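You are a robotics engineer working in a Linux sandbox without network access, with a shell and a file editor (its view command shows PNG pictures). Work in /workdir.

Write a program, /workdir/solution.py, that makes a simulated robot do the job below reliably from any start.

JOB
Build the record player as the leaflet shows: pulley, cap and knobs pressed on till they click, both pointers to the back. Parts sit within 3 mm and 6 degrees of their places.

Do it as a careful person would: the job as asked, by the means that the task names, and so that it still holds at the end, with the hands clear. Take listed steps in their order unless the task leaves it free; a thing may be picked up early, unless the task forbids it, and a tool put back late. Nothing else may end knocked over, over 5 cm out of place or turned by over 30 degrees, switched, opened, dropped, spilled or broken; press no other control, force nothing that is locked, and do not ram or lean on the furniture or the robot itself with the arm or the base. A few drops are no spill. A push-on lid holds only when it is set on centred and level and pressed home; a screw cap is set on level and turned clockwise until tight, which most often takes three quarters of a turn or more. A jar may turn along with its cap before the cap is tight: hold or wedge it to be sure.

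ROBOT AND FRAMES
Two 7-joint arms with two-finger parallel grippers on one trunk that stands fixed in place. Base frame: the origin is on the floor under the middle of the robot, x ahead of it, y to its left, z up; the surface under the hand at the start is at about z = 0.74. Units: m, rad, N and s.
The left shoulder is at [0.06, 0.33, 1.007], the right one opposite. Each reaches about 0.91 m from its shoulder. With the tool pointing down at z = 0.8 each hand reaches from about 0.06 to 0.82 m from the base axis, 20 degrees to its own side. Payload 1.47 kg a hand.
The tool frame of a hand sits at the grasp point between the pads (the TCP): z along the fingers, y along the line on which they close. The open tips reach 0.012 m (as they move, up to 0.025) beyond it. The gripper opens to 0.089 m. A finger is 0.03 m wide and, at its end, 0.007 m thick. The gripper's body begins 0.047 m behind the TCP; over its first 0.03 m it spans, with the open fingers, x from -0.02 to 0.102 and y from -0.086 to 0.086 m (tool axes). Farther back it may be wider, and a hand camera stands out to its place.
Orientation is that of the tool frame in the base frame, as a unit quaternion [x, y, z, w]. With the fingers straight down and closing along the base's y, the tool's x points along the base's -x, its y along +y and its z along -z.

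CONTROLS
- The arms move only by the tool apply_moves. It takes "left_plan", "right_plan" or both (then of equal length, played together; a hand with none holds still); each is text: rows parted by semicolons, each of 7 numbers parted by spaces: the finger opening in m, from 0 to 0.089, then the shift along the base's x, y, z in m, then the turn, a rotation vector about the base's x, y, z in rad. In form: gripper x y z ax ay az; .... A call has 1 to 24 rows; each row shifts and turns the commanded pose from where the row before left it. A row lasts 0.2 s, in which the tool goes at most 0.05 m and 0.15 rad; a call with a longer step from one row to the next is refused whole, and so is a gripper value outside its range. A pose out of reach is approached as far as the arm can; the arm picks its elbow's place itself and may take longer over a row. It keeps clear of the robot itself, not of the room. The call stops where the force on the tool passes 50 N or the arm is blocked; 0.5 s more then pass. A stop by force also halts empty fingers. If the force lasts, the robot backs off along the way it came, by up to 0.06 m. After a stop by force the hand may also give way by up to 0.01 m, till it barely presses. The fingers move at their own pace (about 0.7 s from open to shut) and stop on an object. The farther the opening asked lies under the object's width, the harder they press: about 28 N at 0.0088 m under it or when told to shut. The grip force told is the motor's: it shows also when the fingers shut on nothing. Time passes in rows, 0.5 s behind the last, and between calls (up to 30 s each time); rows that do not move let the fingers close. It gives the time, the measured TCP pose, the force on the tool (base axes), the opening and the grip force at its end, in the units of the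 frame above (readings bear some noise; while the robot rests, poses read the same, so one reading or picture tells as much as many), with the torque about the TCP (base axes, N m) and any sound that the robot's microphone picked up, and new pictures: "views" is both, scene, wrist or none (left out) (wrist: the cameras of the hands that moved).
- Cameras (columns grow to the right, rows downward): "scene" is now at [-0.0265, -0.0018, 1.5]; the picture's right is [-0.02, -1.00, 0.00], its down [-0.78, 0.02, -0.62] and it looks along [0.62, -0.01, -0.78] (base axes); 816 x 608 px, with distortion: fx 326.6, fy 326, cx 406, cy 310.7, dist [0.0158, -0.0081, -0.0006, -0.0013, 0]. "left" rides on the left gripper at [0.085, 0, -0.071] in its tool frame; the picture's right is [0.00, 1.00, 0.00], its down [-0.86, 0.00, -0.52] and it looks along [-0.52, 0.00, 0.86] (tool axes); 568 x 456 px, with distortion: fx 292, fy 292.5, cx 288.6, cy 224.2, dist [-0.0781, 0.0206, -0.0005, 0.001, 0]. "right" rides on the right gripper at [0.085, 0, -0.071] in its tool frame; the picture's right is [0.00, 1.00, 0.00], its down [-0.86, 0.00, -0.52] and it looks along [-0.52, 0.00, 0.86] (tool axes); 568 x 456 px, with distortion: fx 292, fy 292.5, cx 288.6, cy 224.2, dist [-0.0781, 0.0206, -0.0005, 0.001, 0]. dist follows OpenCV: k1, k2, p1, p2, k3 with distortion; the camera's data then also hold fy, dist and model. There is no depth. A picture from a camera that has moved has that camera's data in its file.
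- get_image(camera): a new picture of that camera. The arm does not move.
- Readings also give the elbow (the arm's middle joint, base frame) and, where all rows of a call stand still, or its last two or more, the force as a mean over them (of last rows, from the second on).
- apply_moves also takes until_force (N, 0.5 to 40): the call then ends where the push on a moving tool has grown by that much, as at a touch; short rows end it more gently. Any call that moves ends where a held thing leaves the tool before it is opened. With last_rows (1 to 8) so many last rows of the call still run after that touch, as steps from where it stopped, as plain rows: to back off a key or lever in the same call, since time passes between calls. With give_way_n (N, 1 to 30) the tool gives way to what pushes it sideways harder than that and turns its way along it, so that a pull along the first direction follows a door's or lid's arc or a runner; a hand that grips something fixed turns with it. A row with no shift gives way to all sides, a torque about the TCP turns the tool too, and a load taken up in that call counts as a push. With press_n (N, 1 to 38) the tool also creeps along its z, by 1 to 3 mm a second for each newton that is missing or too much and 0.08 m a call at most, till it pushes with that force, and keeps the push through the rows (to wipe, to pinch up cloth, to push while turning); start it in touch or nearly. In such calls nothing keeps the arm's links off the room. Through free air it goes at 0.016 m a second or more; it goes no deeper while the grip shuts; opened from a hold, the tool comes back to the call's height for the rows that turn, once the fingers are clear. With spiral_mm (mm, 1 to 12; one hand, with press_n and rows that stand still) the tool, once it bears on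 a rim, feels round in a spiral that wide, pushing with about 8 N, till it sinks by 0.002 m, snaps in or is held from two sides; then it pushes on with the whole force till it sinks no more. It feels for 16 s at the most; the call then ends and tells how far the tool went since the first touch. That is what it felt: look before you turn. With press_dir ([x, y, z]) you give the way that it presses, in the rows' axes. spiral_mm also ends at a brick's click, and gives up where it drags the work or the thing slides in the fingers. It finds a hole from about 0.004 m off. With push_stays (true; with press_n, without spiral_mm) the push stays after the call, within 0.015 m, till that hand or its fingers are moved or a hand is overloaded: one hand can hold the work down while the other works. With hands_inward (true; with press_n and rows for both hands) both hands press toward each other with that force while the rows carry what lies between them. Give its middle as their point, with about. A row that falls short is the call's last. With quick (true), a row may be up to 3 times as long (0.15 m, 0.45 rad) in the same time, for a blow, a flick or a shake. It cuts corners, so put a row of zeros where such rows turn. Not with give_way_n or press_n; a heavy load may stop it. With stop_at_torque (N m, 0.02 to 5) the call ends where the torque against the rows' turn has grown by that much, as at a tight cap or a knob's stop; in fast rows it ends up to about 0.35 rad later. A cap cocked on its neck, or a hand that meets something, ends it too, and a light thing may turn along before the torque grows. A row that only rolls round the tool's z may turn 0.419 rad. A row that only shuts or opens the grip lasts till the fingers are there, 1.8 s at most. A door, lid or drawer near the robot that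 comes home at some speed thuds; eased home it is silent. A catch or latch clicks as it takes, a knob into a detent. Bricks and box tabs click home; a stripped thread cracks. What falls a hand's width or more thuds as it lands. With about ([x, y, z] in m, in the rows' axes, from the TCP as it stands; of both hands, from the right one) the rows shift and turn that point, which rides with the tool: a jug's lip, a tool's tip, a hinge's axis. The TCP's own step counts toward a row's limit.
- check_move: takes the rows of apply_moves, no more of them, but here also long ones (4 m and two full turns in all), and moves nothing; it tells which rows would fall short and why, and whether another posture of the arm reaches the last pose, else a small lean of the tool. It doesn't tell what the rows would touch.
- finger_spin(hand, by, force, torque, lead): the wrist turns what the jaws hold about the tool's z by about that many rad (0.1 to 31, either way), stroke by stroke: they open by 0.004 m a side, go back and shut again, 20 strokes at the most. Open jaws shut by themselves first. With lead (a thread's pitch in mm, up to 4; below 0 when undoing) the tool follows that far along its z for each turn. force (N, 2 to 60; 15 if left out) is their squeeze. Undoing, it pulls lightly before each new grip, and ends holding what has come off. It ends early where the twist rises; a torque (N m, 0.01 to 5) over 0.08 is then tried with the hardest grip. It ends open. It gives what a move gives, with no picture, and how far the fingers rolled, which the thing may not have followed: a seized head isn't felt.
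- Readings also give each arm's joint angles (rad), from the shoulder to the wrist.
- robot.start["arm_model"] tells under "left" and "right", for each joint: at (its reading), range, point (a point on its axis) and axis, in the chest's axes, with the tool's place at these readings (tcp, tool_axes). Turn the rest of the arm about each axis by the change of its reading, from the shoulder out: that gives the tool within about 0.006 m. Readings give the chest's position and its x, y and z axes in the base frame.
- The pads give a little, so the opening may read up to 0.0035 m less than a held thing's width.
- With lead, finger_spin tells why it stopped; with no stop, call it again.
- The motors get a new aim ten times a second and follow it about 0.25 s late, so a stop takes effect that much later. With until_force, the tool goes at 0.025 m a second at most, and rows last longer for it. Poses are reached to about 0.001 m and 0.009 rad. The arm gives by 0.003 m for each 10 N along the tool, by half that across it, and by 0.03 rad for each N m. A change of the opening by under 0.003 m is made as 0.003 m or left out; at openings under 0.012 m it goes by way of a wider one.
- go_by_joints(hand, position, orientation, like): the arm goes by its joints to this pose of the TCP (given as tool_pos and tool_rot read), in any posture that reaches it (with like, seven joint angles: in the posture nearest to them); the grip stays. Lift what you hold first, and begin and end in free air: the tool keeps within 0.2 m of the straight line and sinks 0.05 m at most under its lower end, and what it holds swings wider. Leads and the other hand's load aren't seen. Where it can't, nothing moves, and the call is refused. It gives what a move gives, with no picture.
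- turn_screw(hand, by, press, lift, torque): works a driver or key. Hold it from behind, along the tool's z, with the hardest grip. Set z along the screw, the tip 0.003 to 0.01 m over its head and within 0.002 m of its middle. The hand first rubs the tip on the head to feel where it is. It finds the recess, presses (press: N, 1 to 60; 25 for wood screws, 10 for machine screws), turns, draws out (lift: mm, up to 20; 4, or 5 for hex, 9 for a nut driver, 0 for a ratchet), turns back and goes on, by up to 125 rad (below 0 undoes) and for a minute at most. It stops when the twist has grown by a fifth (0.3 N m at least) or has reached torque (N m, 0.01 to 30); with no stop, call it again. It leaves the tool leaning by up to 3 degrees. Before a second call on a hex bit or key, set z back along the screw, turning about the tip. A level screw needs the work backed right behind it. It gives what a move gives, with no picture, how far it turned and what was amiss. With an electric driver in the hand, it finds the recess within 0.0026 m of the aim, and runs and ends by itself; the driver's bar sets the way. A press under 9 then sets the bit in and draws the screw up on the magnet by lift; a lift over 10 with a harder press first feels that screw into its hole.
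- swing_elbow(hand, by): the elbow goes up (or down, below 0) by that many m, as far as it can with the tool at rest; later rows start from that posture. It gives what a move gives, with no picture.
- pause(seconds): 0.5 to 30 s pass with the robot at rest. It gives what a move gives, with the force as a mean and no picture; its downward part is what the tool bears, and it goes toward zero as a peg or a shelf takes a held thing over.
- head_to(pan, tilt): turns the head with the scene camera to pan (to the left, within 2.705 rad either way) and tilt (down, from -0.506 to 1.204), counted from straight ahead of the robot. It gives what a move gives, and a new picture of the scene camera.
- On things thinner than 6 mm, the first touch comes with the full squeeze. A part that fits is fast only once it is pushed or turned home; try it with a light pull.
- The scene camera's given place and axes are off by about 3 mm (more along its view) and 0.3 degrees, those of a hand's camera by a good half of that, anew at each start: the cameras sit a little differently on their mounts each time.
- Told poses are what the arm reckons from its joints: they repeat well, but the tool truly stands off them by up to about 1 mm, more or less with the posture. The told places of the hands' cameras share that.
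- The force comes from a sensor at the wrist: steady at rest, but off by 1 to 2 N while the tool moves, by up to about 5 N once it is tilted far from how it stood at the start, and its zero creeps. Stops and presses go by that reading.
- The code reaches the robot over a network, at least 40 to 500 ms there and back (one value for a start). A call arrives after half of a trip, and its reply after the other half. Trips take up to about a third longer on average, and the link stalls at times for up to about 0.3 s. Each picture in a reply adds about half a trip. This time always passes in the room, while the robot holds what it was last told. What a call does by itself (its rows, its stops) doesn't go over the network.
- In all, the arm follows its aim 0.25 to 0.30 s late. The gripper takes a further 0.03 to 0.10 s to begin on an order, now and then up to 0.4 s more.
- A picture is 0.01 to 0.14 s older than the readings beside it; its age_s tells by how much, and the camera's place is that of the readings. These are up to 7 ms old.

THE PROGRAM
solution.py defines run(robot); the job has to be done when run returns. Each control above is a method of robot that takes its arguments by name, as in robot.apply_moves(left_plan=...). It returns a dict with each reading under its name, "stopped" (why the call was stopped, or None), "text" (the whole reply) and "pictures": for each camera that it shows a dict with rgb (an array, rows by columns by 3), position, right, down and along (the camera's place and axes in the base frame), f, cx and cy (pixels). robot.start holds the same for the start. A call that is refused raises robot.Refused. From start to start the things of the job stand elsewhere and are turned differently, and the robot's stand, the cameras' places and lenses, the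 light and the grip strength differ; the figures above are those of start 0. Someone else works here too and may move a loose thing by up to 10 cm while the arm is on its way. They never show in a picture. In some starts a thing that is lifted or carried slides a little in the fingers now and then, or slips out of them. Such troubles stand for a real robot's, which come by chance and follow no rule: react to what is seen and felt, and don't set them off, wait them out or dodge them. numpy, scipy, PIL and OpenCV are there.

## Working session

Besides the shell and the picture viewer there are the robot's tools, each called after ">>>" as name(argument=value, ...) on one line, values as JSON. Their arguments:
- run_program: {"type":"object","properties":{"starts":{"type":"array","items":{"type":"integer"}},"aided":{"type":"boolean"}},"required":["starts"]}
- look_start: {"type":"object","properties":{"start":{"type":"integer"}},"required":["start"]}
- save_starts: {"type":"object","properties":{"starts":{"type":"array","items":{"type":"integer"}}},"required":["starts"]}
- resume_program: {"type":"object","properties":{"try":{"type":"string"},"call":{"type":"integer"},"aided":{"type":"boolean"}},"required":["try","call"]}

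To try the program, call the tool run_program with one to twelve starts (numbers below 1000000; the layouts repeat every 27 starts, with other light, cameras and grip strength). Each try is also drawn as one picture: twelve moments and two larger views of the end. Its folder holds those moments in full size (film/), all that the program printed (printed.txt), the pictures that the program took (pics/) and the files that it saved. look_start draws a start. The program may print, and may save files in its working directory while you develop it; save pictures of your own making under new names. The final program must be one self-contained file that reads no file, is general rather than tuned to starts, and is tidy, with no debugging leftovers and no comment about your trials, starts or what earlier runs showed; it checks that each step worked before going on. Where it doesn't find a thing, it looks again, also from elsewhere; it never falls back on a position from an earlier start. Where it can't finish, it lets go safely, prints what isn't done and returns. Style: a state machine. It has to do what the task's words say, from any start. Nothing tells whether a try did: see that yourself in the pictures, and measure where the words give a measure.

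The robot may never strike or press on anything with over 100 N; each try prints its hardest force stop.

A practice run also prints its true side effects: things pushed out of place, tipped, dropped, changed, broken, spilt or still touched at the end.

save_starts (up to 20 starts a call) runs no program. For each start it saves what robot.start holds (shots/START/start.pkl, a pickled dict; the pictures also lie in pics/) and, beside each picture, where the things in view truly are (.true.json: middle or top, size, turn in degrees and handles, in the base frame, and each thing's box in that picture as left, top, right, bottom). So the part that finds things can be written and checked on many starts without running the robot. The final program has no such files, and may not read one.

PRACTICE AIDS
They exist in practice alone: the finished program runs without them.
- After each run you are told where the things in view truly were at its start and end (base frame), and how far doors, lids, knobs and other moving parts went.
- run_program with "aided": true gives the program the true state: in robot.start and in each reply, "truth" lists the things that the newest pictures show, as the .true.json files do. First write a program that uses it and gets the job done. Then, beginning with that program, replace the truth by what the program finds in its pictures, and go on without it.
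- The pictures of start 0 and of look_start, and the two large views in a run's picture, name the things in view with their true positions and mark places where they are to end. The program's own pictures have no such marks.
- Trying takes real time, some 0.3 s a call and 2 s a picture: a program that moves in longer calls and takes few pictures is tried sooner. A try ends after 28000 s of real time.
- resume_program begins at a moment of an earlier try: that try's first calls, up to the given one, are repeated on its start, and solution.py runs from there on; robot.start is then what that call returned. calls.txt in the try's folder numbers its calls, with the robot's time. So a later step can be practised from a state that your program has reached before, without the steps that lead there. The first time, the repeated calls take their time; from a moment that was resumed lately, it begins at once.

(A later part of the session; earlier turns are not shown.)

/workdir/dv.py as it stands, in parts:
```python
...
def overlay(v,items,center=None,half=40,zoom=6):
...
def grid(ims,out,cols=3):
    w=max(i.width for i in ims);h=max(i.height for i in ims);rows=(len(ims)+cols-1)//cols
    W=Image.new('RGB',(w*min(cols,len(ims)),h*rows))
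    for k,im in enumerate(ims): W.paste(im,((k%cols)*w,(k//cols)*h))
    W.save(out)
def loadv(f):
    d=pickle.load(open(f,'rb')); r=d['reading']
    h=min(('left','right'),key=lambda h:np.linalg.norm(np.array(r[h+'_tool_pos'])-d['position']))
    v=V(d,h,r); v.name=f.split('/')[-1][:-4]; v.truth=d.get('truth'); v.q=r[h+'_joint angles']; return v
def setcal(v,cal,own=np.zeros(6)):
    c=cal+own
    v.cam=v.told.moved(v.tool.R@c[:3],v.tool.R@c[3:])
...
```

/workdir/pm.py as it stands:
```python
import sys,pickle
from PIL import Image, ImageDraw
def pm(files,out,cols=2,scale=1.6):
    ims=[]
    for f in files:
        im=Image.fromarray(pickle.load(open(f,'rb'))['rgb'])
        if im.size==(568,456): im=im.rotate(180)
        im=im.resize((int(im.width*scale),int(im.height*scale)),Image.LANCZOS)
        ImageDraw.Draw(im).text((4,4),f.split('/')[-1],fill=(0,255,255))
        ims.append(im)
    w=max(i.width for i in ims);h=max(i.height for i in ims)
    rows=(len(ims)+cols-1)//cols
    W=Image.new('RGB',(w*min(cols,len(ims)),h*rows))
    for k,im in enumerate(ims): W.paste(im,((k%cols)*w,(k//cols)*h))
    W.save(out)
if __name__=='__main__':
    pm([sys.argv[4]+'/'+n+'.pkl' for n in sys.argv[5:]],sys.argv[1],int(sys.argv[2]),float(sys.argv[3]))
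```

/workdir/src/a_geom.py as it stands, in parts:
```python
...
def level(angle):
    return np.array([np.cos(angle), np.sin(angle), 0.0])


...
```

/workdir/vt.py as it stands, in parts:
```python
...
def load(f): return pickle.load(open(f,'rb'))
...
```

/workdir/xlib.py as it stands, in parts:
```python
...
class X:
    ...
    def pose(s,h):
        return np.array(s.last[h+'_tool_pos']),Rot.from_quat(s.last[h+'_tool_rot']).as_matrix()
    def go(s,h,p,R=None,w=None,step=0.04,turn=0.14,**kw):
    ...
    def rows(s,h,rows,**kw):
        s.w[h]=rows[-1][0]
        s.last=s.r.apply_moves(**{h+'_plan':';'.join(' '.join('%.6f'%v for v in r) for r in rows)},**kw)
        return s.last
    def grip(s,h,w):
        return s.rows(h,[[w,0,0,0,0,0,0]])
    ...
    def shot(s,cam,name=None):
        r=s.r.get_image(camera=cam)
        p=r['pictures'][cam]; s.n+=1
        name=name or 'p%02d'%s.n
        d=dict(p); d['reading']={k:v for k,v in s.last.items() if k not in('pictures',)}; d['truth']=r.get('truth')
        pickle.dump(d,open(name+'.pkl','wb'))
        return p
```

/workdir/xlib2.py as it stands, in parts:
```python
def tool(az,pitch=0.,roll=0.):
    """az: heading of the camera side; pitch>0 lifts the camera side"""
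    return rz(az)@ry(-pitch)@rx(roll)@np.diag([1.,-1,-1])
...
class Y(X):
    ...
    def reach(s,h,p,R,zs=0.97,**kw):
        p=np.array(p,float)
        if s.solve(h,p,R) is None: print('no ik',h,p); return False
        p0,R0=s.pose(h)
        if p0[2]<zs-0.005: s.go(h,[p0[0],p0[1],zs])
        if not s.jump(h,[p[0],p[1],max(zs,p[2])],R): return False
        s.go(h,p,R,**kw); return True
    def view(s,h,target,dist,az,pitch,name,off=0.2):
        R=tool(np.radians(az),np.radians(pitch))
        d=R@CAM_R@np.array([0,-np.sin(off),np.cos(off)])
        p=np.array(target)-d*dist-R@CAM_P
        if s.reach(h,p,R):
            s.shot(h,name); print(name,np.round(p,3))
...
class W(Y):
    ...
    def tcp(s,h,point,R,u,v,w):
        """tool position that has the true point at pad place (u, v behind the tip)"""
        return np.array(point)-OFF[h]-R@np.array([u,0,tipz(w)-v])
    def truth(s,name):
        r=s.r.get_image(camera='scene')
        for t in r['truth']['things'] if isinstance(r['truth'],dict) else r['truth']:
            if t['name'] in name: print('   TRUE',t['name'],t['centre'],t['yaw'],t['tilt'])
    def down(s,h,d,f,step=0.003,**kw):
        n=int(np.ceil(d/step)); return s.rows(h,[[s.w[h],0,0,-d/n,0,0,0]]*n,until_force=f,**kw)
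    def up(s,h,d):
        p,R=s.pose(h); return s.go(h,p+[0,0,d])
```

```bash
cd /workdir && cat >> xlib2.py <<'EOF'
class U(W):
    def say(s,h,tag=''):
        r=s.last
        print(tag,'t=%.1f'%r['time_s'],'p',r[h+'_tool_pos'],'F',r[h+'_contact_force'],'T',r[h+'_torque'],'w',r[h+'_width'],r[h+'_finger_force'],(r['stopped'] or '')[12:90],r.get('heard',''),[v for k,v in r.items() if 'first touch' in k] or '',flush=True)
    def pick(s,h,foot,R,w,v=-0.002,u=0,name=None):
        s.grip(h,min(0.089,w+0.014)); p=s.tcp(h,foot,R,u,v,w)
        s.reach(h,p+[0,0,0.03],R); s.go(h,p); s.say(h,'at'); s.grip(h,0); s.say(h,'closed'); s.up(h,0.08); s.last=s.r.pause(seconds=0.5); s.say(h,'lifted')
        if name: s.shot(h,name)
    def seat(s,h,top,R,w,v=-0.002,u=0,off=(0,0),press=10,name=None,spiral=4):
        p=s.tcp(h,top,R,u,v,w)
        s.reach(h,p+[off[0],off[1],0.03],R); s.go(h,p+[off[0],off[1],0.004])
        if name: s.shot(h,name)
        s.down(h,0.03,2,0.002); s.say(h,'touch depth %.1f'%(1e3*(p[2]-s.pose(h)[0][2])))
        s.rows(h,[[0]*7]*3,press_n=press,spiral_mm=spiral,press_dir=[0,0,-1]); s.say(h,'spiral depth %.1f'%(1e3*(p[2]-s.pose(h)[0][2])))
    def free(s,h,w):
        s.grip(h,w+0.008); s.say(h,'opened'); s.up(h,0.06)
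    def push(s,h,top,R,f=25):
        s.grip(h,0); p=s.tcp(h,top,R,0,0,0)
        s.go(h,p+[0,0,0.008],R); s.down(h,0.02,2,0.002); s.say(h,'tip on top %.4f'%(s.pose(h)[0][2]-p[2]+top[2]))
        for k in range(14):
            s.rows(h,[[0,0,0,-0.0012,0,0,0]]); s.say(h,'  push %.4f'%(s.pose(h)[0][2]-p[2]+top[2]))
            if s.last[h+'_contact_force'][2]>f or 'heard' in s.last: break
        s.up(h,0.05)
EOF
cat > e6.py <<'EOF'
def run(robot):
    x=U(robot); h='right'; rad=np.radians; x.w[h]=0
    D=lambda a,b,c: np.array([0.477,-0.025,0.811])+np.array([a,b,c])*1e-3
    x.up(h,0.004); x.free(h,0.014); x.truth(['motor pulley'])
    print('IDLER'); x.pick(h,[0.601,-0.227,0.751],tool(rad(20)),0.042,name='idler_held')
    x.seat(h,D(-24,84.7,22),tool(rad(16)),0.042,off=(0.0015,-0.001),name='idler_hover'); x.truth(['idler wheel']); x.free(h,0.042); x.truth(['idler wheel'])
    print('CAP'); x.pick(h,[0.308,0.045,0.751],tool(rad(90)),0.014,name='cap_held')
    x.seat(h,D(-24,84.7,22),tool(rad(16)),0.014,off=(-0.0015,-0.001),name='cap_hover'); x.truth(['idler cap']); x.free(h,0.014); x.truth(['idler cap']); x.shot(h,'cap_on')
    x.push(h,D(-24,84.7,28),tool(rad(16))); x.truth(['idler cap','idler wheel']); x.grip(h,0.089); x.shot(h,'cap_done')
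    x.reach(h,[0.35,-0.4,1.0],tool(rad(-20)))
    h='left'
    print('PLATTER'); x.pick(h,[0.491,0.308,0.776],tool(rad(0)),0.03,name='platter_held')
    x.seat(h,D(5,35,25+25),tool(rad(-30)),0.03,off=(-0.0015,0.001),name='platter_hover'); x.truth(['platter']); x.free(h,0.03); x.truth(['platter']); x.grip(h,0.089); x.shot(h,'platter_done')
    print('KNOB'); x.pick(h,[0.309,0.28,0.751],tool(rad(71)),0.022,v=-0.005,name='knob_held')
    x.seat(h,D(-86,116,13.2),tool(rad(0)),0.022,v=-0.005,off=(-0.0015,0.001),name='knob_hover'); x.truth(['pointer knob']); x.free(h,0.022); x.truth(['pointer knob']); x.shot(h,'knob_on')
    x.push(h,D(-86,116,26),tool(rad(0))); x.truth(['pointer knob']); x.grip(h,0.034); x.shot(h,'knob_done')
    R=tool(rad(0)); p=x.tcp(h,D(-86,116,9),R,0,0,0.022); x.go(h,p+[0,0,0.02],R); x.go(h,p); x.grip(h,0); x.say(h,'regrip')
    x.rows(h,[[0,0,0,0,0,0,0.05]]*6,stop_at_torque=0.3); x.say(h,'turned'); x.truth(['pointer knob']); x.free(h,0.022); x.truth(['pointer knob']); x.shot(h,'knob_turned')
    x.reach(h,[0.35,0.45,1.0],tool(rad(20)))
EOF
cat kin.py xlib.py xlib2.py e6.py > solution.py
```

```text
(no output)
```

>>> resume_program(try="runs/010_start23", call=88, aided=true)

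```text
start 23: the program ran to its end; ended at 271 s after 138 calls; force stops 0; side effects: none; picture: runs/011_start23/film.png
truly, at the start (base frame, m): idler wheel middle [0.601, -0.227, 0.755], turned -16.0 degrees; platter middle [0.491, 0.308, 0.77], turned -77.0 degrees; pickup arm middle [0.347, -0.377, 0.761], turned 66.0 degrees; counterweight middle [0.547, -0.429, 0.75], turned 3.0 degrees; motor pulley middle [0.551, -0.273, 0.757], turned 152.0 degrees; idler cap middle [0.308, 0.045, 0.756], turned -6.0 degrees; pointer knob middle [0.309, 0.28, 0.76], turned -19.0 degrees; pointer knob middle [0.263, 0.128, 0.751], turned 91.0 degrees; record player plinth middle [0.477, -0.025, 0.804], turned -90.0 degrees; grey job board middle [0.447, -0.025, 0.759], turned -90.0 degrees; record player leaflet middle [0.807, -0.04, 0.873], turned -96.0 degrees
truly, at the end (base frame, m): idler wheel middle [0.453, 0.06, 0.821], turned -20.0 degrees; platter middle [0.493, 0.306, 0.77], turned -78.0 degrees; pickup arm middle [0.348, -0.377, 0.761], turned 66.0 degrees; counterweight middle [0.547, -0.429, 0.75], turned 3.0 degrees; motor pulley middle [0.482, 0.068, 0.824], turned -45.0 degrees; idler cap middle [0.454, 0.06, 0.831], turned -76.0 degrees; pointer knob middle [0.391, 0.091, 0.823], turned -72.0 degrees; pointer knob middle [0.263, 0.128, 0.751], turned 91.0 degrees
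epth 9.2 t=241.9 p [0.3895, 0.0915, 0.8445] F [-0.5, 0.7, 1.5] T [-0.04, -0.04, 0.0] w 0.022 21.8 ow 3 (left hand): it sank and bears again, or is held from two sides; the comm  [[0.0011, 0.0001, -0.0081]]
   TRUE pointer knob [0.391, 0.091, 0.824] -89.0 1
   TRUE pointer knob [0.263, 0.128, 0.751] 91.0 90
opened t=243.2 p [0.3896, 0.0913, 0.8444] F [-0.4, 0.2, -0.3] T [-0.03, -0.06, 0.01] w 0.0304 0.1   
   TRUE pointer knob [0.391, 0.091, 0.824] -89.0 0
   TRUE pointer knob [0.263, 0.128, 0.751] 91.0 90
tip on top 0.8339 t=248.8 p [0.3903, 0.09, 0.8576] F [-0.5, 0.1, 1.5] T [-0.01, -0.05, 0.0] w 0.0 15.8 ow 7 (left hand): the force on the tool changed by as much as was asked; the c  
  push 0.8339 t=249.6 p [0.3905, 0.0899, 0.8576] F [-0.6, 0.4, 2.8] T [-0.05, -0.09, 0.0] w 0.0 15.7   
  push 0.8339 t=250.5 p [0.3906, 0.09, 0.8576] F [-1.3, -0.5, 4.7] T [-0.06, -0.05, 0.0] w 0.0 15.9   
  push 0.8337 t=251.3 p [0.3905, 0.0899, 0.8574] F [-2.9, 1.0, 8.9] T [-0.04, 0.0, 0.01] w 0.0 16.1   
  push 0.8337 t=252.2 p [0.3905, 0.0899, 0.8574] F [-2.4, 2.7, 10.9] T [0.01, -0.04, 0.0] w 0.0 15.7   
  push 0.8336 t=253.1 p [0.3905, 0.0899, 0.8573] F [-2.8, 1.5, 12.3] T [0.0, 0.0, 0.01] w 0.0 15.9   
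  push 0.8336 t=253.9 p [0.3905, 0.0899, 0.8573] F [-3.8, 2.0, 14.3] T [0.01, 0.0, 0.01] w 0.0 15.6   
  push 0.8335 t=254.8 p [0.3906, 0.0898, 0.8572] F [-4.6, 2.5, 16.3] T [0.04, 0.03, 0.01] w 0.0 16.3   
  push 0.8327 t=255.6 p [0.3906, 0.0897, 0.8564] F [-4.7, 2.9, 17.5] T [0.08, 0.12, 0.0] w 0.0 15.4  snap 
short left [0.391 0.09  0.906] 0.008940917178902984 0.0028284096829406346 time_s: 256.7
left_tool_pos: [0.3897, 0.091, 0.8976]
left_tool_rot: [1.0, -0.001, 0.003, -0.001]
left_contact_force: [-0.3, 0.1, 0.1]
left_torque: [-0.02, -0.05, 0.0]
left_width: 0.0
left_finger_force: 18.1
left_joint angles: [0.614, -0.117, 0.014, 2.384, -0.003, 0.873, 0.628]
left_elbow: [0.0739, 0
   TRUE pointer knob [0.391, 0.091, 0.823] -89.0 0
   TRUE pointer knob [0.263, 0.128, 0.751] 91.0 90
regrip t=261.2 p [0.3899, 0.0912, 0.8448] F [-0.8, 1.9, 0.9] T [0.02, -0.11, 0.0] w 0.022 22.4   
turned t=263.9 p [0.3899, 0.0908, 0.8448] F [-0.1, 0.7, 0.3] T [0.1, 0.0, -0.03] w 0.022 21.6   
   TRUE pointer knob [0.391, 0.091, 0.823] -72.0 0
   TRUE pointer knob [0.263, 0.128, 0.751] 91.0 90
opened t=265.1 p [0.3897, 0.0905, 0.8445] F [-0.3, 0.1, 0.2] T [-0.01, -0.05, 0.0] w 0.0304 0.1   
   TRUE pointer knob [0.391, 0.091, 0.823] -72.0 0
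   TRUE pointer knob [0.263, 0.128, 0.751] 91.0 90
```

```bash
cd /workdir && grep -v "^left_\|^right_" runs/011_start23/printed.txt | cut -c1-260 | head -70; python3 pm.py v/a.png 3 1 runs/011_start23 idler_hover cap_hover cap_done platter_held platter_hover knob_hover
```

```text
short right [0.484 0.07  0.841] 0.0040000000000000036 0.0 time_s: 100.3
opened t=101.8 p [0.484, 0.0697, 0.8371] F [0.3, -0.1, -0.1] T [0.02, 0.04, 0.0] w 0.022 0.0   
short right [0.484 0.07  0.897] 0.006031583540000103 0.002000521535496882 time_s: 103.0
   TRUE motor pulley [0.482, 0.068, 0.824] -45.0 0
IDLER
at t=109.6 p [0.6021, -0.2259, 0.7775] F [0.5, 0.4, 0.3] T [-0.06, 0.06, 0.0] w 0.056 0.1   
closed t=111.4 p [0.6016, -0.2261, 0.7772] F [0.4, 0.1, 0.2] T [-0.03, 0.05, 0.0] w 0.0432 22.1   
lifted t=113.7 p [0.6015, -0.2256, 0.857] F [0.1, -0.1, -0.2] T [0.02, 0.01, 0.0] w 0.0432 21.4   
touch depth 0.3 t=122.6 p [0.4553, 0.0601, 0.8582] F [0.0, 0.1, 0.0] T [-0.01, 0.05, 0.0] w 0.0432 22.2 ow 4 (right hand): the force on the tool changed by as much as was asked; the   
spiral depth 15.6 t=127.7 p [0.454, 0.0603, 0.8429] F [0.5, 0.6, 0.1] T [-0.03, 0.02, 0.0] w 0.0432 22.2 ow 3 (right hand): it sank and bears again, or is held from two sides; the com  [[-0.0014, 0.0003, -0.0152]]
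   TRUE idler wheel [0.453, 0.06, 0.822] -20.0 0
opened t=129.0 p [0.454, 0.0603, 0.8428] F [0.3, 0.2, -0.1] T [-0.02, 0.05, 0.0] w 0.0504 0.1   
   TRUE idler wheel [0.453, 0.06, 0.821] -20.0 0
CAP
at t=137.0 p [0.3087, 0.0453, 0.7772] F [0.9, 0.0, -0.5] T [-0.02, 0.14, -0.01] w 0.0284 0.0   
closed t=138.2 p [0.3087, 0.0463, 0.7774] F [0.3, 0.1, -0.2] T [-0.01, 0.05, 0.0] w 0.0136 21.9   
lifted t=140.4 p [0.3084, 0.0462, 0.8574] F [0.2, 0.1, -0.1] T [-0.02, 0.04, -0.01] w 0.014 21.6   
touch depth 2.1 t=149.3 p [0.4524, 0.0598, 0.8576] F [1.0, 0.3, 0.5] T [0.0, 0.0, 0.0] w 0.014 21.7 ow 5 (right hand): the force on the tool changed by as much as was asked; the   
spiral depth 8.1 t=152.0 p [0.4543, 0.0608, 0.8516] F [1.2, 0.5, 0.7] T [-0.02, 0.04, -0.01] w 0.014 22.1 ow 3 (right hand): it sank and bears again, or is held from two sides; the com snap [[0.0016, 0.0002, -0.0052]]
   TRUE idler cap [0.453, 0.06, 0.831] -76.0 1
opened t=153.2 p [0.4542, 0.0608, 0.8516] F [0.1, 0.1, 0.3] T [-0.03, 0.03, -0.01] w 0.0216 0.0   
   TRUE idler cap [0.453, 0.06, 0.831] -76.0 0
tip on top 0.8368 t=158.9 p [0.4536, 0.0609, 0.8607] F [0.5, 0.3, 0.5] T [-0.04, 0.07, 0.0] w 0.0 16.2 ow 8 (right hand): the force on the tool changed by as much as was asked; the   
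  push 0.8368 t=159.8 p [0.4535, 0.061, 0.8607] F [0.0, -0.2, 2.1] T [-0.03, 0.08, 0.0] w 0.0 16.2   
  push 0.8367 t=160.6 p [0.4536, 0.0611, 0.8606] F [-0.7, -0.8, 3.9] T [-0.05, 0.06, 0.01] w 0.0 16.0   
  push 0.8367 t=161.5 p [0.4537, 0.0612, 0.8606] F [-1.2, -1.4, 5.8] T [-0.07, 0.09, 0.0] w 0.0 16.1   
  push 0.8366 t=162.3 p [0.4537, 0.0613, 0.8605] F [-2.6, -2.7, 8.7] T [-0.1, 0.1, 0.0] w 0.0 15.9   
  push 0.8366 t=163.2 p [0.454, 0.0614, 0.8605] F [-2.6, -1.8, 10.0] T [-0.06, 0.11, 0.0] w 0.0 16.0   
  push 0.8366 t=164.0 p [0.4541, 0.0615, 0.8605] F [-3.1, -2.5, 11.8] T [-0.08, 0.15, 0.0] w 0.0 15.8   
  push 0.8365 t=164.9 p [0.4542, 0.0616, 0.8604] F [-3.6, -2.9, 13.3] T [-0.11, 0.18, -0.01] w 0.0 16.1   
  push 0.8365 t=165.8 p [0.4543, 0.0618, 0.8604] F [-4.3, -3.8, 15.3] T [-0.13, 0.2, -0.01] w 0.0 16.0   
  push 0.8366 t=166.6 p [0.4544, 0.0622, 0.8605] F [-4.8, -4.2, 16.8] T [-0.15, 0.22, -0.02] w 0.0 16.0   
  push 0.8365 t=167.5 p [0.4546, 0.0624, 0.8604] F [-5.6, -5.1, 18.5] T [-0.15, 0.25, -0.01] w 0.0 16.4   
  push 0.8365 t=168.4 p [0.4547, 0.0625, 0.8604] F [-4.4, -3.9, 20.4] T [-0.14, 0.23, -0.01] w 0.0 15.8   
  push 0.8365 t=169.2 p [0.4549, 0.0627, 0.8604] F [-5.0, -4.8, 22.2] T [-0.12, 0.24, 0.0] w 0.0 15.9   
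  push 0.8365 t=170.1 p [0.4552, 0.0627, 0.8604] F [-5.8, -5.4, 23.8] T [-0.17, 0.25, 0.0] w 0.0 15.7   
  push 0.8364 t=170.9 p [0.4554, 0.0629, 0.8603] F [-6.3, -5.9, 25.6] T [-0.21, 0.3, 0.0] w 0.0 16.3   
short right [0.455 0.063 0.91 ] 0.017028799135582102 0.0072121029758504636 time_s: 172.0
   TRUE idler wheel [0.453, 0.06, 0.821] -20.0 0
   TRUE idler cap [0.453, 0.06, 0.831] -76.0 0
PLATTER
at t=184.8 p [0.4896, 0.3075, 0.8023] F [0.0, 0.2, 0.6] T [-0.03, 0.0, 0.0] w 0.0444 0.1   
closed t=186.4 p [0.4891, 0.3071, 0.8027] F [-0.6, 2.0, 0.7] T [0.11, -0.07, 0.12] w 0.0372 21.3   
lifted t=188.8 p [0.4895, 0.3078, 0.8828] F [0.0, 0.5, 0.2] T [-0.08, 0.01, 0.0] w 0.0 17.9   
stopped stopped in row 1 (left hand): the held thing left the tool; the commanded pose is now the measured one
short left [0.49  0.308 0.97 ] 0.08390077472824667 0.0019999993333337336 time_s: 189.6
touch depth 26.1 t=197.1 p [0.4792, 0.0097, 0.8612] F [0.0, 0.2, 0.2] T [-0.03, 0.0, 0.0] w 0.0 18.4   
spiral depth 27.2 t=214.3 p [0.4793, 0.0096, 0.8601] F [0.0, 0.6, 8.7] T [-0.02, -0.05, 0.0] w 0.0 17.7   [[-0.0001, 0.0, 0.0]]
   TRUE platter [0.493, 0.306, 0.77] -78.0 0
opened t=216.2 p [0.479, 0.0098, 0.8601] F [-0.4, 0.1, 0.7] T [-0.02, -0.06, 0.0] w 0.038 0.0   
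short left [0.479 0.01  0.92 ] 0.006682065548915204 0.004473896033660124 time_s: 217.3
   TRUE platter [0.493, 0.306, 0.77] -78.0 0
KNOB
at t=225.9 p [0.3079, 0.279, 0.7807] F [-0.5, 0.3, 0.2] T [-0.05, -0.07, 0.01] w 0.0364 0.0   
closed t=227.2 p [0.3076, 0.279, 0.7808] F [-0.5, 0.2, 0.4] T [-0.03, -0.08, 0.0] w 0.022 21.8   
lifted t=229.3 p [0.3076, 0.2787, 0.8607] F [-0.6, 0.3, 0.2] T [-0.05, -0.09, -0.01] w 0.022 22.3   
touch depth 0.9 t=238.2 p [0.3883, 0.0913, 0.8528] F [2.2, 0.2, 0.7] T [-0.05, -0.15, 0.01] w 0.022 21.6 ow 5 (left hand): the force on the tool changed by as much as was asked; the c  
spiral depth 9.2 t=241.9 p [0.3895, 0.0915, 0.8445] F [-0.5, 0.7, 1.5] T [-0.04, -0.04, 0.0] w 0.022 21.8 ow 3 (left hand): it sank and bears again, or is held from two sides; the comm  [[0.0011, 0.0001, -0.0081]]
   TRUE pointer knob [0.391, 0.091, 0.824] -89.0 1
   TRUE pointer knob [0.263, 0.128, 0.751] 91.0 90
opened t=243.2 p [0.3896, 0.0913, 0.8444] F [-0.4, 0.2, -0.3] T [-0.03, -0.06, 0.01] w 0.0304 0.1   
   TRUE pointer knob [0.391, 0.091, 0.824] -89.0 0
   TRUE pointer knob [0.263, 0.128, 0.751] 91.0 90
tip on top 0.8339 t=248.8 p [0.3903, 0.09, 0.8576] F [-0.5, 0.1, 1.5] T [-0.01, -0.05, 0.0] w 0.0 15.8 ow 7 (left hand): the force on the tool changed by as much as was asked; the c  
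  push 0.8339 t=249.6 p [0.3905, 0.0899, 0.8576] F [-0.6, 0.4, 2.8] T [-0.05, -0.09, 0.0] w 0.0 15.7   
  push 0.8339 t=250.5 p [0.3906, 0.09, 0.8576] F [-1.3, -0.5, 4.7] T [-0.06, -0.05, 0.0] w 0.0 15.9   
  push 0.8337 t=251.3 p [0.3905, 0.0899, 0.8574] F [-2.9, 1.0, 8.9] T [-0.04, 0.0, 0.01] w 0.0 16.1   
  push 0.8337 t=252.2 p [0.3905, 0.0899, 0.8574] F [-2.4, 2.7, 10.9] T [0.01, -0.04, 0.0] w 0.0 15.7   
  push 0.8336 t=253.1 p [0.3905, 0.0899, 0.8573] F [-2.8, 1.5, 12.3] T [0.0, 0.0, 0.01] w 0.0 15.9   
  push 0.8336 t=253.9 p [0.3905, 0.0899, 0.8573] F [-3.8, 2.0, 14.3] T [0.01, 0.0, 0.01] w 0.0 15.6   
```

View /workdir/v/a.png

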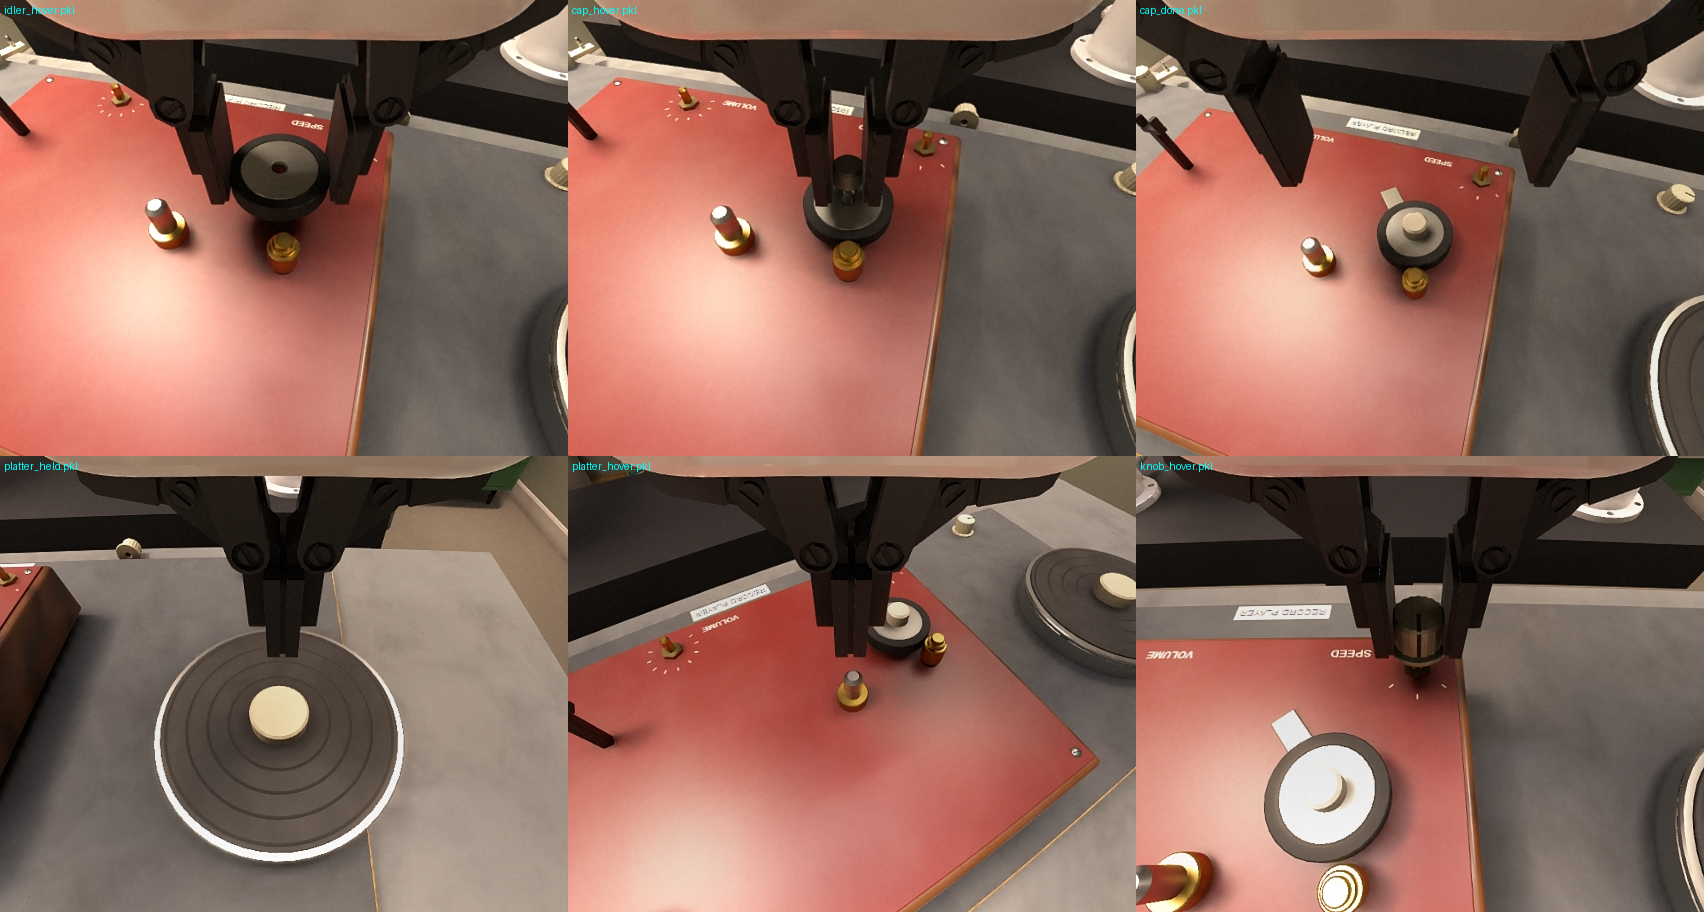

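```bash
cd /workdir && cat > fitplat.py <<'EOF'
from dv import *
Q,cal=pickle.load(open('pl23.pkl','rb'))
vs=[loadv('runs/005_start23/platter.pkl'),loadv('runs/011_start23/platter_held.pkl'),loadv('runs/011_start23/platter_hover.pkl'),loadv('runs/005_start23/top.pkl')]
for v in vs: setcal(v,cal[v.hand])
ims=[overlay(vs[0],[],(0.491,0.308,0.78),140,3),overlay(vs[2],[],(0.493,0.306,0.78),60,7)]
grid(ims,'v/a.png',2)
EOF
python3 fitplat.py; grep -n "" runs/011_start23/calls.txt | sed -n 160,200p | cut -c1-60 | tr '\n' ';'
```

```text
160:160 184.0 s apply_moves;161:161 184.8 s apply_moves;162:162 186.4 s apply_moves;163:163 187.6 s apply_moves;164:164 188.8 s pause;165:165 188.9 s get_image;166:166 189.6 s apply_moves;167:167 191.2 s go_by_joints;168:168 192.4 s apply_moves;169:169 193.2 s apply_moves;170:170 193.3 s get_image;171:171 197.1 s apply_moves;172:172 214.3 s apply_moves;173:173 214.4 s get_image;174:174 216.2 s apply_moves;175:175 217.3 s apply_moves;176:176 217.4 s get_image;177:177 218.7 s apply_moves;178:178 218.8 s get_image;179:179 220.2 s apply_moves;180:180 221.2 s apply_moves;181:181 223.6 s go_by_joints;182:182 225.0 s apply_moves;183:183 225.9 s apply_moves;184:184 227.2 s apply_moves;185:185 228.2 s apply_moves;186:186 229.3 s pause;187:187 229.5 s get_image;188:188 230.9 s apply_moves;189:189 233.5 s go_by_joints;190:190 235.6 s apply_moves;191:191 236.4 s apply_moves;192:192 236.5 s get_image;193:193 238.2 s apply_moves;194:194 241.9 s apply_moves;195:195 242.1 s get_image;196:196 243.2 s apply_moves;197:197 244.4 s apply_moves;198:198 244.5 s get_image;199:199 244.7 s get_image;200:200 245.8 s apply_moves;
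```

View /workdir/v/a.png

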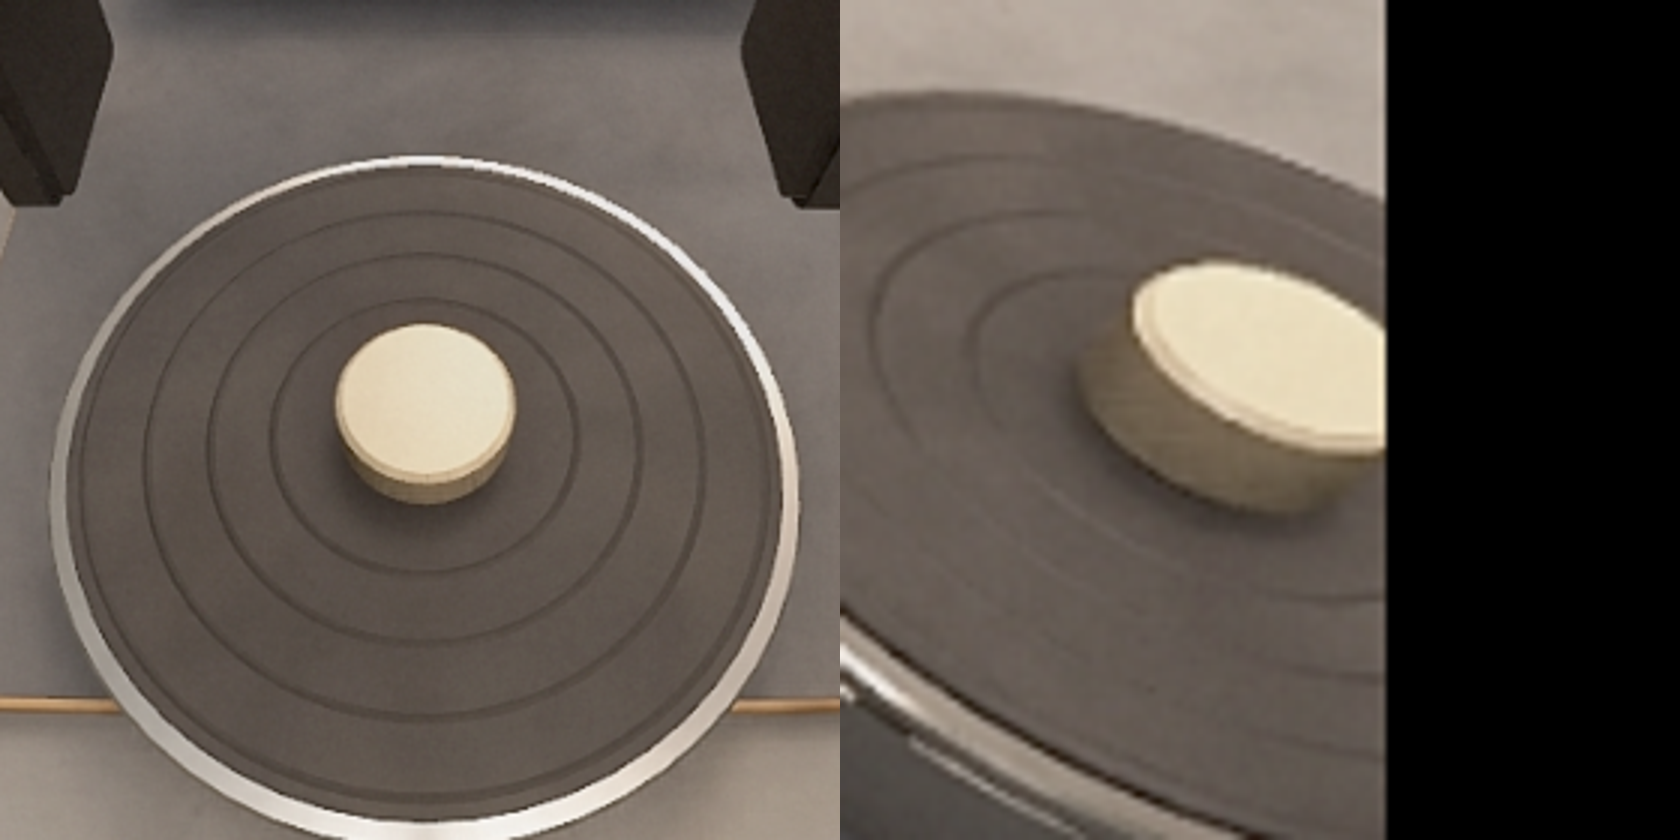

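```bash
cd /workdir && cat > e7.py <<'EOF'
def run(robot):
    x=U(robot); h='left'; rad=np.radians; x.w[h]=0
    D=lambda a,b,c: np.array([0.477,-0.025,0.811])+np.array([a,b,c])*1e-3
    x.shot(h,'closed')
    for k in range(8):
        x.rows(h,[[0,0,0,0.001,0,0,0]]); x.say(h,'lift')
    x.truth(['platter']); x.shot(h,'lifted')
    if x.last[h+'_width']<0.02: return
    x.rows(h,[[0,0,0,0.01,0,0,0]]*8); x.say(h,'high'); x.truth(['platter']); x.shot(h,'high')
EOF
cat kin.py xlib.py xlib2.py e7.py > solution.py
```

```text
(no output)
```

>>> resume_program(try="runs/011_start23", call=162, aided=true)

```text
start 23: the program ran to its end; ended at 194 s after 14 calls; force stops 0; side effects: player platter is still touched; picture: runs/012_start23/film.png
truly, at the start (base frame, m): idler wheel middle [0.601, -0.227, 0.755], turned -16.0 degrees; platter middle [0.491, 0.308, 0.77], turned -77.0 degrees; pickup arm middle [0.347, -0.377, 0.761], turned 66.0 degrees; counterweight middle [0.547, -0.429, 0.75], turned 3.0 degrees; motor pulley middle [0.551, -0.273, 0.757], turned 152.0 degrees; idler cap middle [0.308, 0.045, 0.756], turned -6.0 degrees; pointer knob middle [0.309, 0.28, 0.76], turned -19.0 degrees; pointer knob middle [0.263, 0.128, 0.751], turned 91.0 degrees; record player plinth middle [0.477, -0.025, 0.804], turned -90.0 degrees; grey job board middle [0.447, -0.025, 0.759], turned -90.0 degrees; record player leaflet middle [0.807, -0.04, 0.873], turned -96.0 degrees
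truly, at the end (base frame, m): idler wheel middle [0.454, 0.06, 0.821], turned -14.0 degrees; platter middle [0.491, 0.307, 0.857], turned -77.0 degrees; pickup arm middle [0.348, -0.377, 0.761], turned 66.0 degrees; counterweight middle [0.547, -0.429, 0.75], turned 3.0 degrees; motor pulley middle [0.482, 0.068, 0.824], turned -45.0 degrees; idler cap middle [0.453, 0.06, 0.831], turned -80.0 degrees; pointer knob middle [0.309, 0.28, 0.76], turned -19.0 degrees; pointer knob middle [0.263, 0.128, 0.751], turned 91.0 degrees; record player plinth middle [0.477, -0.025, 0.804], turned -90.0 degrees; grey job board middle [0.447, -0.025, 0.759], turned -90.0 degrees
lift t=184.2 p [0.4896, 0.3069, 0.8029] F [-0.6, 0.2, -0.6] T [-0.03, -0.09, 0.0] w 0.0372 21.8   
lift t=185.0 p [0.4898, 0.307, 0.8041] F [-0.5, 0.5, -0.7] T [-0.08, -0.06, 0.0] w 0.0372 21.9   
lift t=185.9 p [0.4899, 0.307, 0.8049] F [-0.4, 0.2, -3.0] T [-0.03, -0.06, 0.0] w 0.0372 20.3   
lift t=186.7 p [0.49, 0.3071, 0.8056] F [-0.4, 0.4, -3.1] T [-0.06, -0.05, -0.01] w 0.0372 21.6   
lift t=187.6 p [0.4897, 0.307, 0.8068] F [-0.5, 0.0, -3.3] T [0.0, -0.07, 0.0] w 0.0372 21.5   
lift t=188.5 p [0.4899, 0.307, 0.8085] F [0.0, 0.3, -3.5] T [-0.05, 0.0, 0.0] w 0.0372 21.9   
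lift t=189.4 p [0.4898, 0.3071, 0.8094] F [-0.2, 0.1, -3.6] T [-0.02, -0.03, 0.0] w 0.0372 21.7   
lift t=190.2 p [0.4896, 0.3073, 0.8102] F [-0.4, 0.1, -3.4] T [-0.01, -0.06, 0.0] w 0.0372 21.3   
   TRUE platter [0.491, 0.307, 0.778] -77.0 0
high t=193.6 p [0.4894, 0.3075, 0.8896] F [-0.4, 0.3, -3.4] T [-0.04, -0.05, 0.0] w 0.0372 21.8   
   TRUE platter [0.491, 0.307, 0.857] -77.0 0
```

```bash
cd /workdir && cat > e8.py <<'EOF'
def run(robot):
    x=U(robot); h='left'; rad=np.radians; x.w[h]=0
    D=lambda a,b,c: np.array([0.477,-0.025,0.811])+np.array([a,b,c])*1e-3
    x.seat(h,D(5,35,25+25),tool(rad(-30)),0.037,off=(-0.0015,0.001),name='platter_hover'); x.truth(['platter']); x.free(h,0.037); x.truth(['platter']); x.grip(h,0.089); x.shot(h,'platter_done')
    x.view(h,D(5,35,25),0.2,90,25,'platter_side')
    x.view(h,D(5,35,25),0.2,0,15,'platter_side2')
    x.reach(h,[0.35,0.45,1.0],tool(rad(20)))
    h='right'; x.grip(h,0.089)
    c=np.array([0.347,-0.377,0.761]); d=np.array([np.cos(rad(-24)),np.sin(rad(-24)),0])
    for nm,t in(('hub',c-d*0.068),('head',c+d*0.085)):
        for az,pi in((66,0),(-114,0),(-24,0),(66,-25),(-114,-25),(-24,25)):
            x.view(h,t,0.135 if pi>=0 else 0.15,az,pi,'%s_%d_%d'%(nm,az,pi),off=0.2 if pi>=0 else 0.1)
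    for az in(0,-90,90): x.view(h,[0.547,-0.429,0.75],0.14,az,-20,'cw_%d'%az,off=0.15)
    x.view(h,[0.5,-0.35,0.75],0.16,0,0,'fix')
EOF
cat kin.py xlib.py xlib2.py e8.py > solution.py
```

```text
(no output)
```

>>> resume_program(try="runs/012_start23", call=176, aided=true)

```text
start 23: the program ran to its end; ended at 318 s after 80 calls; force stops 0; side effects: none; picture: runs/013_start23/film.png
truly, at the start (base frame, m): idler wheel middle [0.601, -0.227, 0.755], turned -16.0 degrees; platter middle [0.491, 0.308, 0.77], turned -77.0 degrees; pickup arm middle [0.347, -0.377, 0.761], turned 66.0 degrees; counterweight middle [0.547, -0.429, 0.75], turned 3.0 degrees; motor pulley middle [0.551, -0.273, 0.757], turned 152.0 degrees; idler cap middle [0.308, 0.045, 0.756], turned -6.0 degrees; pointer knob middle [0.309, 0.28, 0.76], turned -19.0 degrees; pointer knob middle [0.263, 0.128, 0.751], turned 91.0 degrees; record player plinth middle [0.477, -0.025, 0.804], turned -90.0 degrees; grey job board middle [0.447, -0.025, 0.759], turned -90.0 degrees; record player leaflet middle [0.807, -0.04, 0.873], turned -96.0 degrees
truly, at the end (base frame, m): platter middle [0.482, 0.01, 0.838], turned -108.0 degrees; pickup arm middle [0.348, -0.377, 0.761], turned 66.0 degrees; counterweight middle [0.547, -0.429, 0.75], turned 3.0 degrees; pointer knob middle [0.309, 0.28, 0.76], turned -19.0 degrees; pointer knob middle [0.263, 0.128, 0.751], turned 91.0 degrees; record player plinth middle [0.477, -0.025, 0.804], turned -90.0 degrees; grey job board middle [0.447, -0.025, 0.759], turned -90.0 degrees
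touch depth 7.8 t=202.8 p [0.4805, 0.0109, 0.879] F [1.0, -0.2, -3.4] T [-0.05, -0.05, 0.01] w 0.0372 21.3 ow 7 (left hand): the force on the tool changed by as much as was asked; the c  
spiral depth 16.4 t=211.5 p [0.4817, 0.0113, 0.8704] F [-0.6, 0.6, -1.3] T [-0.02, -0.08, 0.01] w 0.0372 21.7 ow 3 (left hand): it sank and bears again, or is held from two sides; the comm  [[0.0012, 0.0004, 0.0001]]
   TRUE platter [0.483, 0.01, 0.838] -108.0 1
opened t=212.8 p [0.4824, 0.0104, 0.8702] F [-0.2, 0.5, 0.2] T [-0.07, -0.02, 0.0] w 0.0448 0.1   
   TRUE platter [0.482, 0.01, 0.838] -108.0 0
platter_side [ 0.482 -0.056  0.935]
platter_side2 [0.434 0.01  0.945]
no ik right [ 0.26874215 -0.38558567  0.81716732]
hub_-114_0 [ 0.301 -0.313  0.817]
hub_-24_0 [ 0.249 -0.333  0.817]
hub_66_-25 [ 0.288 -0.342  0.828]
hub_-114_-25 [ 0.281 -0.357  0.828]
no ik right [ 0.23034577 -0.32506219  0.79513803]
head_66_0 [ 0.409 -0.448  0.817]
head_-114_0 [ 0.441 -0.375  0.817]
head_-24_0 [ 0.388 -0.395  0.817]
head_66_-25 [ 0.428 -0.404  0.828]
head_-114_-25 [ 0.421 -0.419  0.828]
head_-24_25 [ 0.37  -0.387  0.795]
cw_0 [ 0.537 -0.429  0.816]
cw_-90 [ 0.547 -0.419  0.816]
cw_90 [ 0.547 -0.439  0.816]
fix [ 0.469 -0.35   0.83 ]
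```

```bash
cd /workdir && cat > t1.py <<'EOF'
from dv import *
Q,cal=pickle.load(open('pl23.pkl','rb'))
c=np.array([0.347,-0.377,0.761]); d=level(np.radians(-24))
ims=[]
for n in 'hub_-114_0 hub_-24_0 hub_66_-25 hub_-114_-25 head_66_0 head_-114_0 head_-24_25 head_66_-25 head_-114_-25 cw_0 cw_-90 cw_90'.split():
    v=loadv('runs/013_start23/'+n+'.pkl'); setcal(v,cal[v.hand])
    t=c-d*0.075 if 'hub' in n else c+d*0.085 if 'head' in n else [0.547,-0.429,0.75]
    ims.append(overlay(v,[],t,70,3))
grid(ims,'v/a.png',4)
EOF
python3 t1.py
```

```text
(no output)
```

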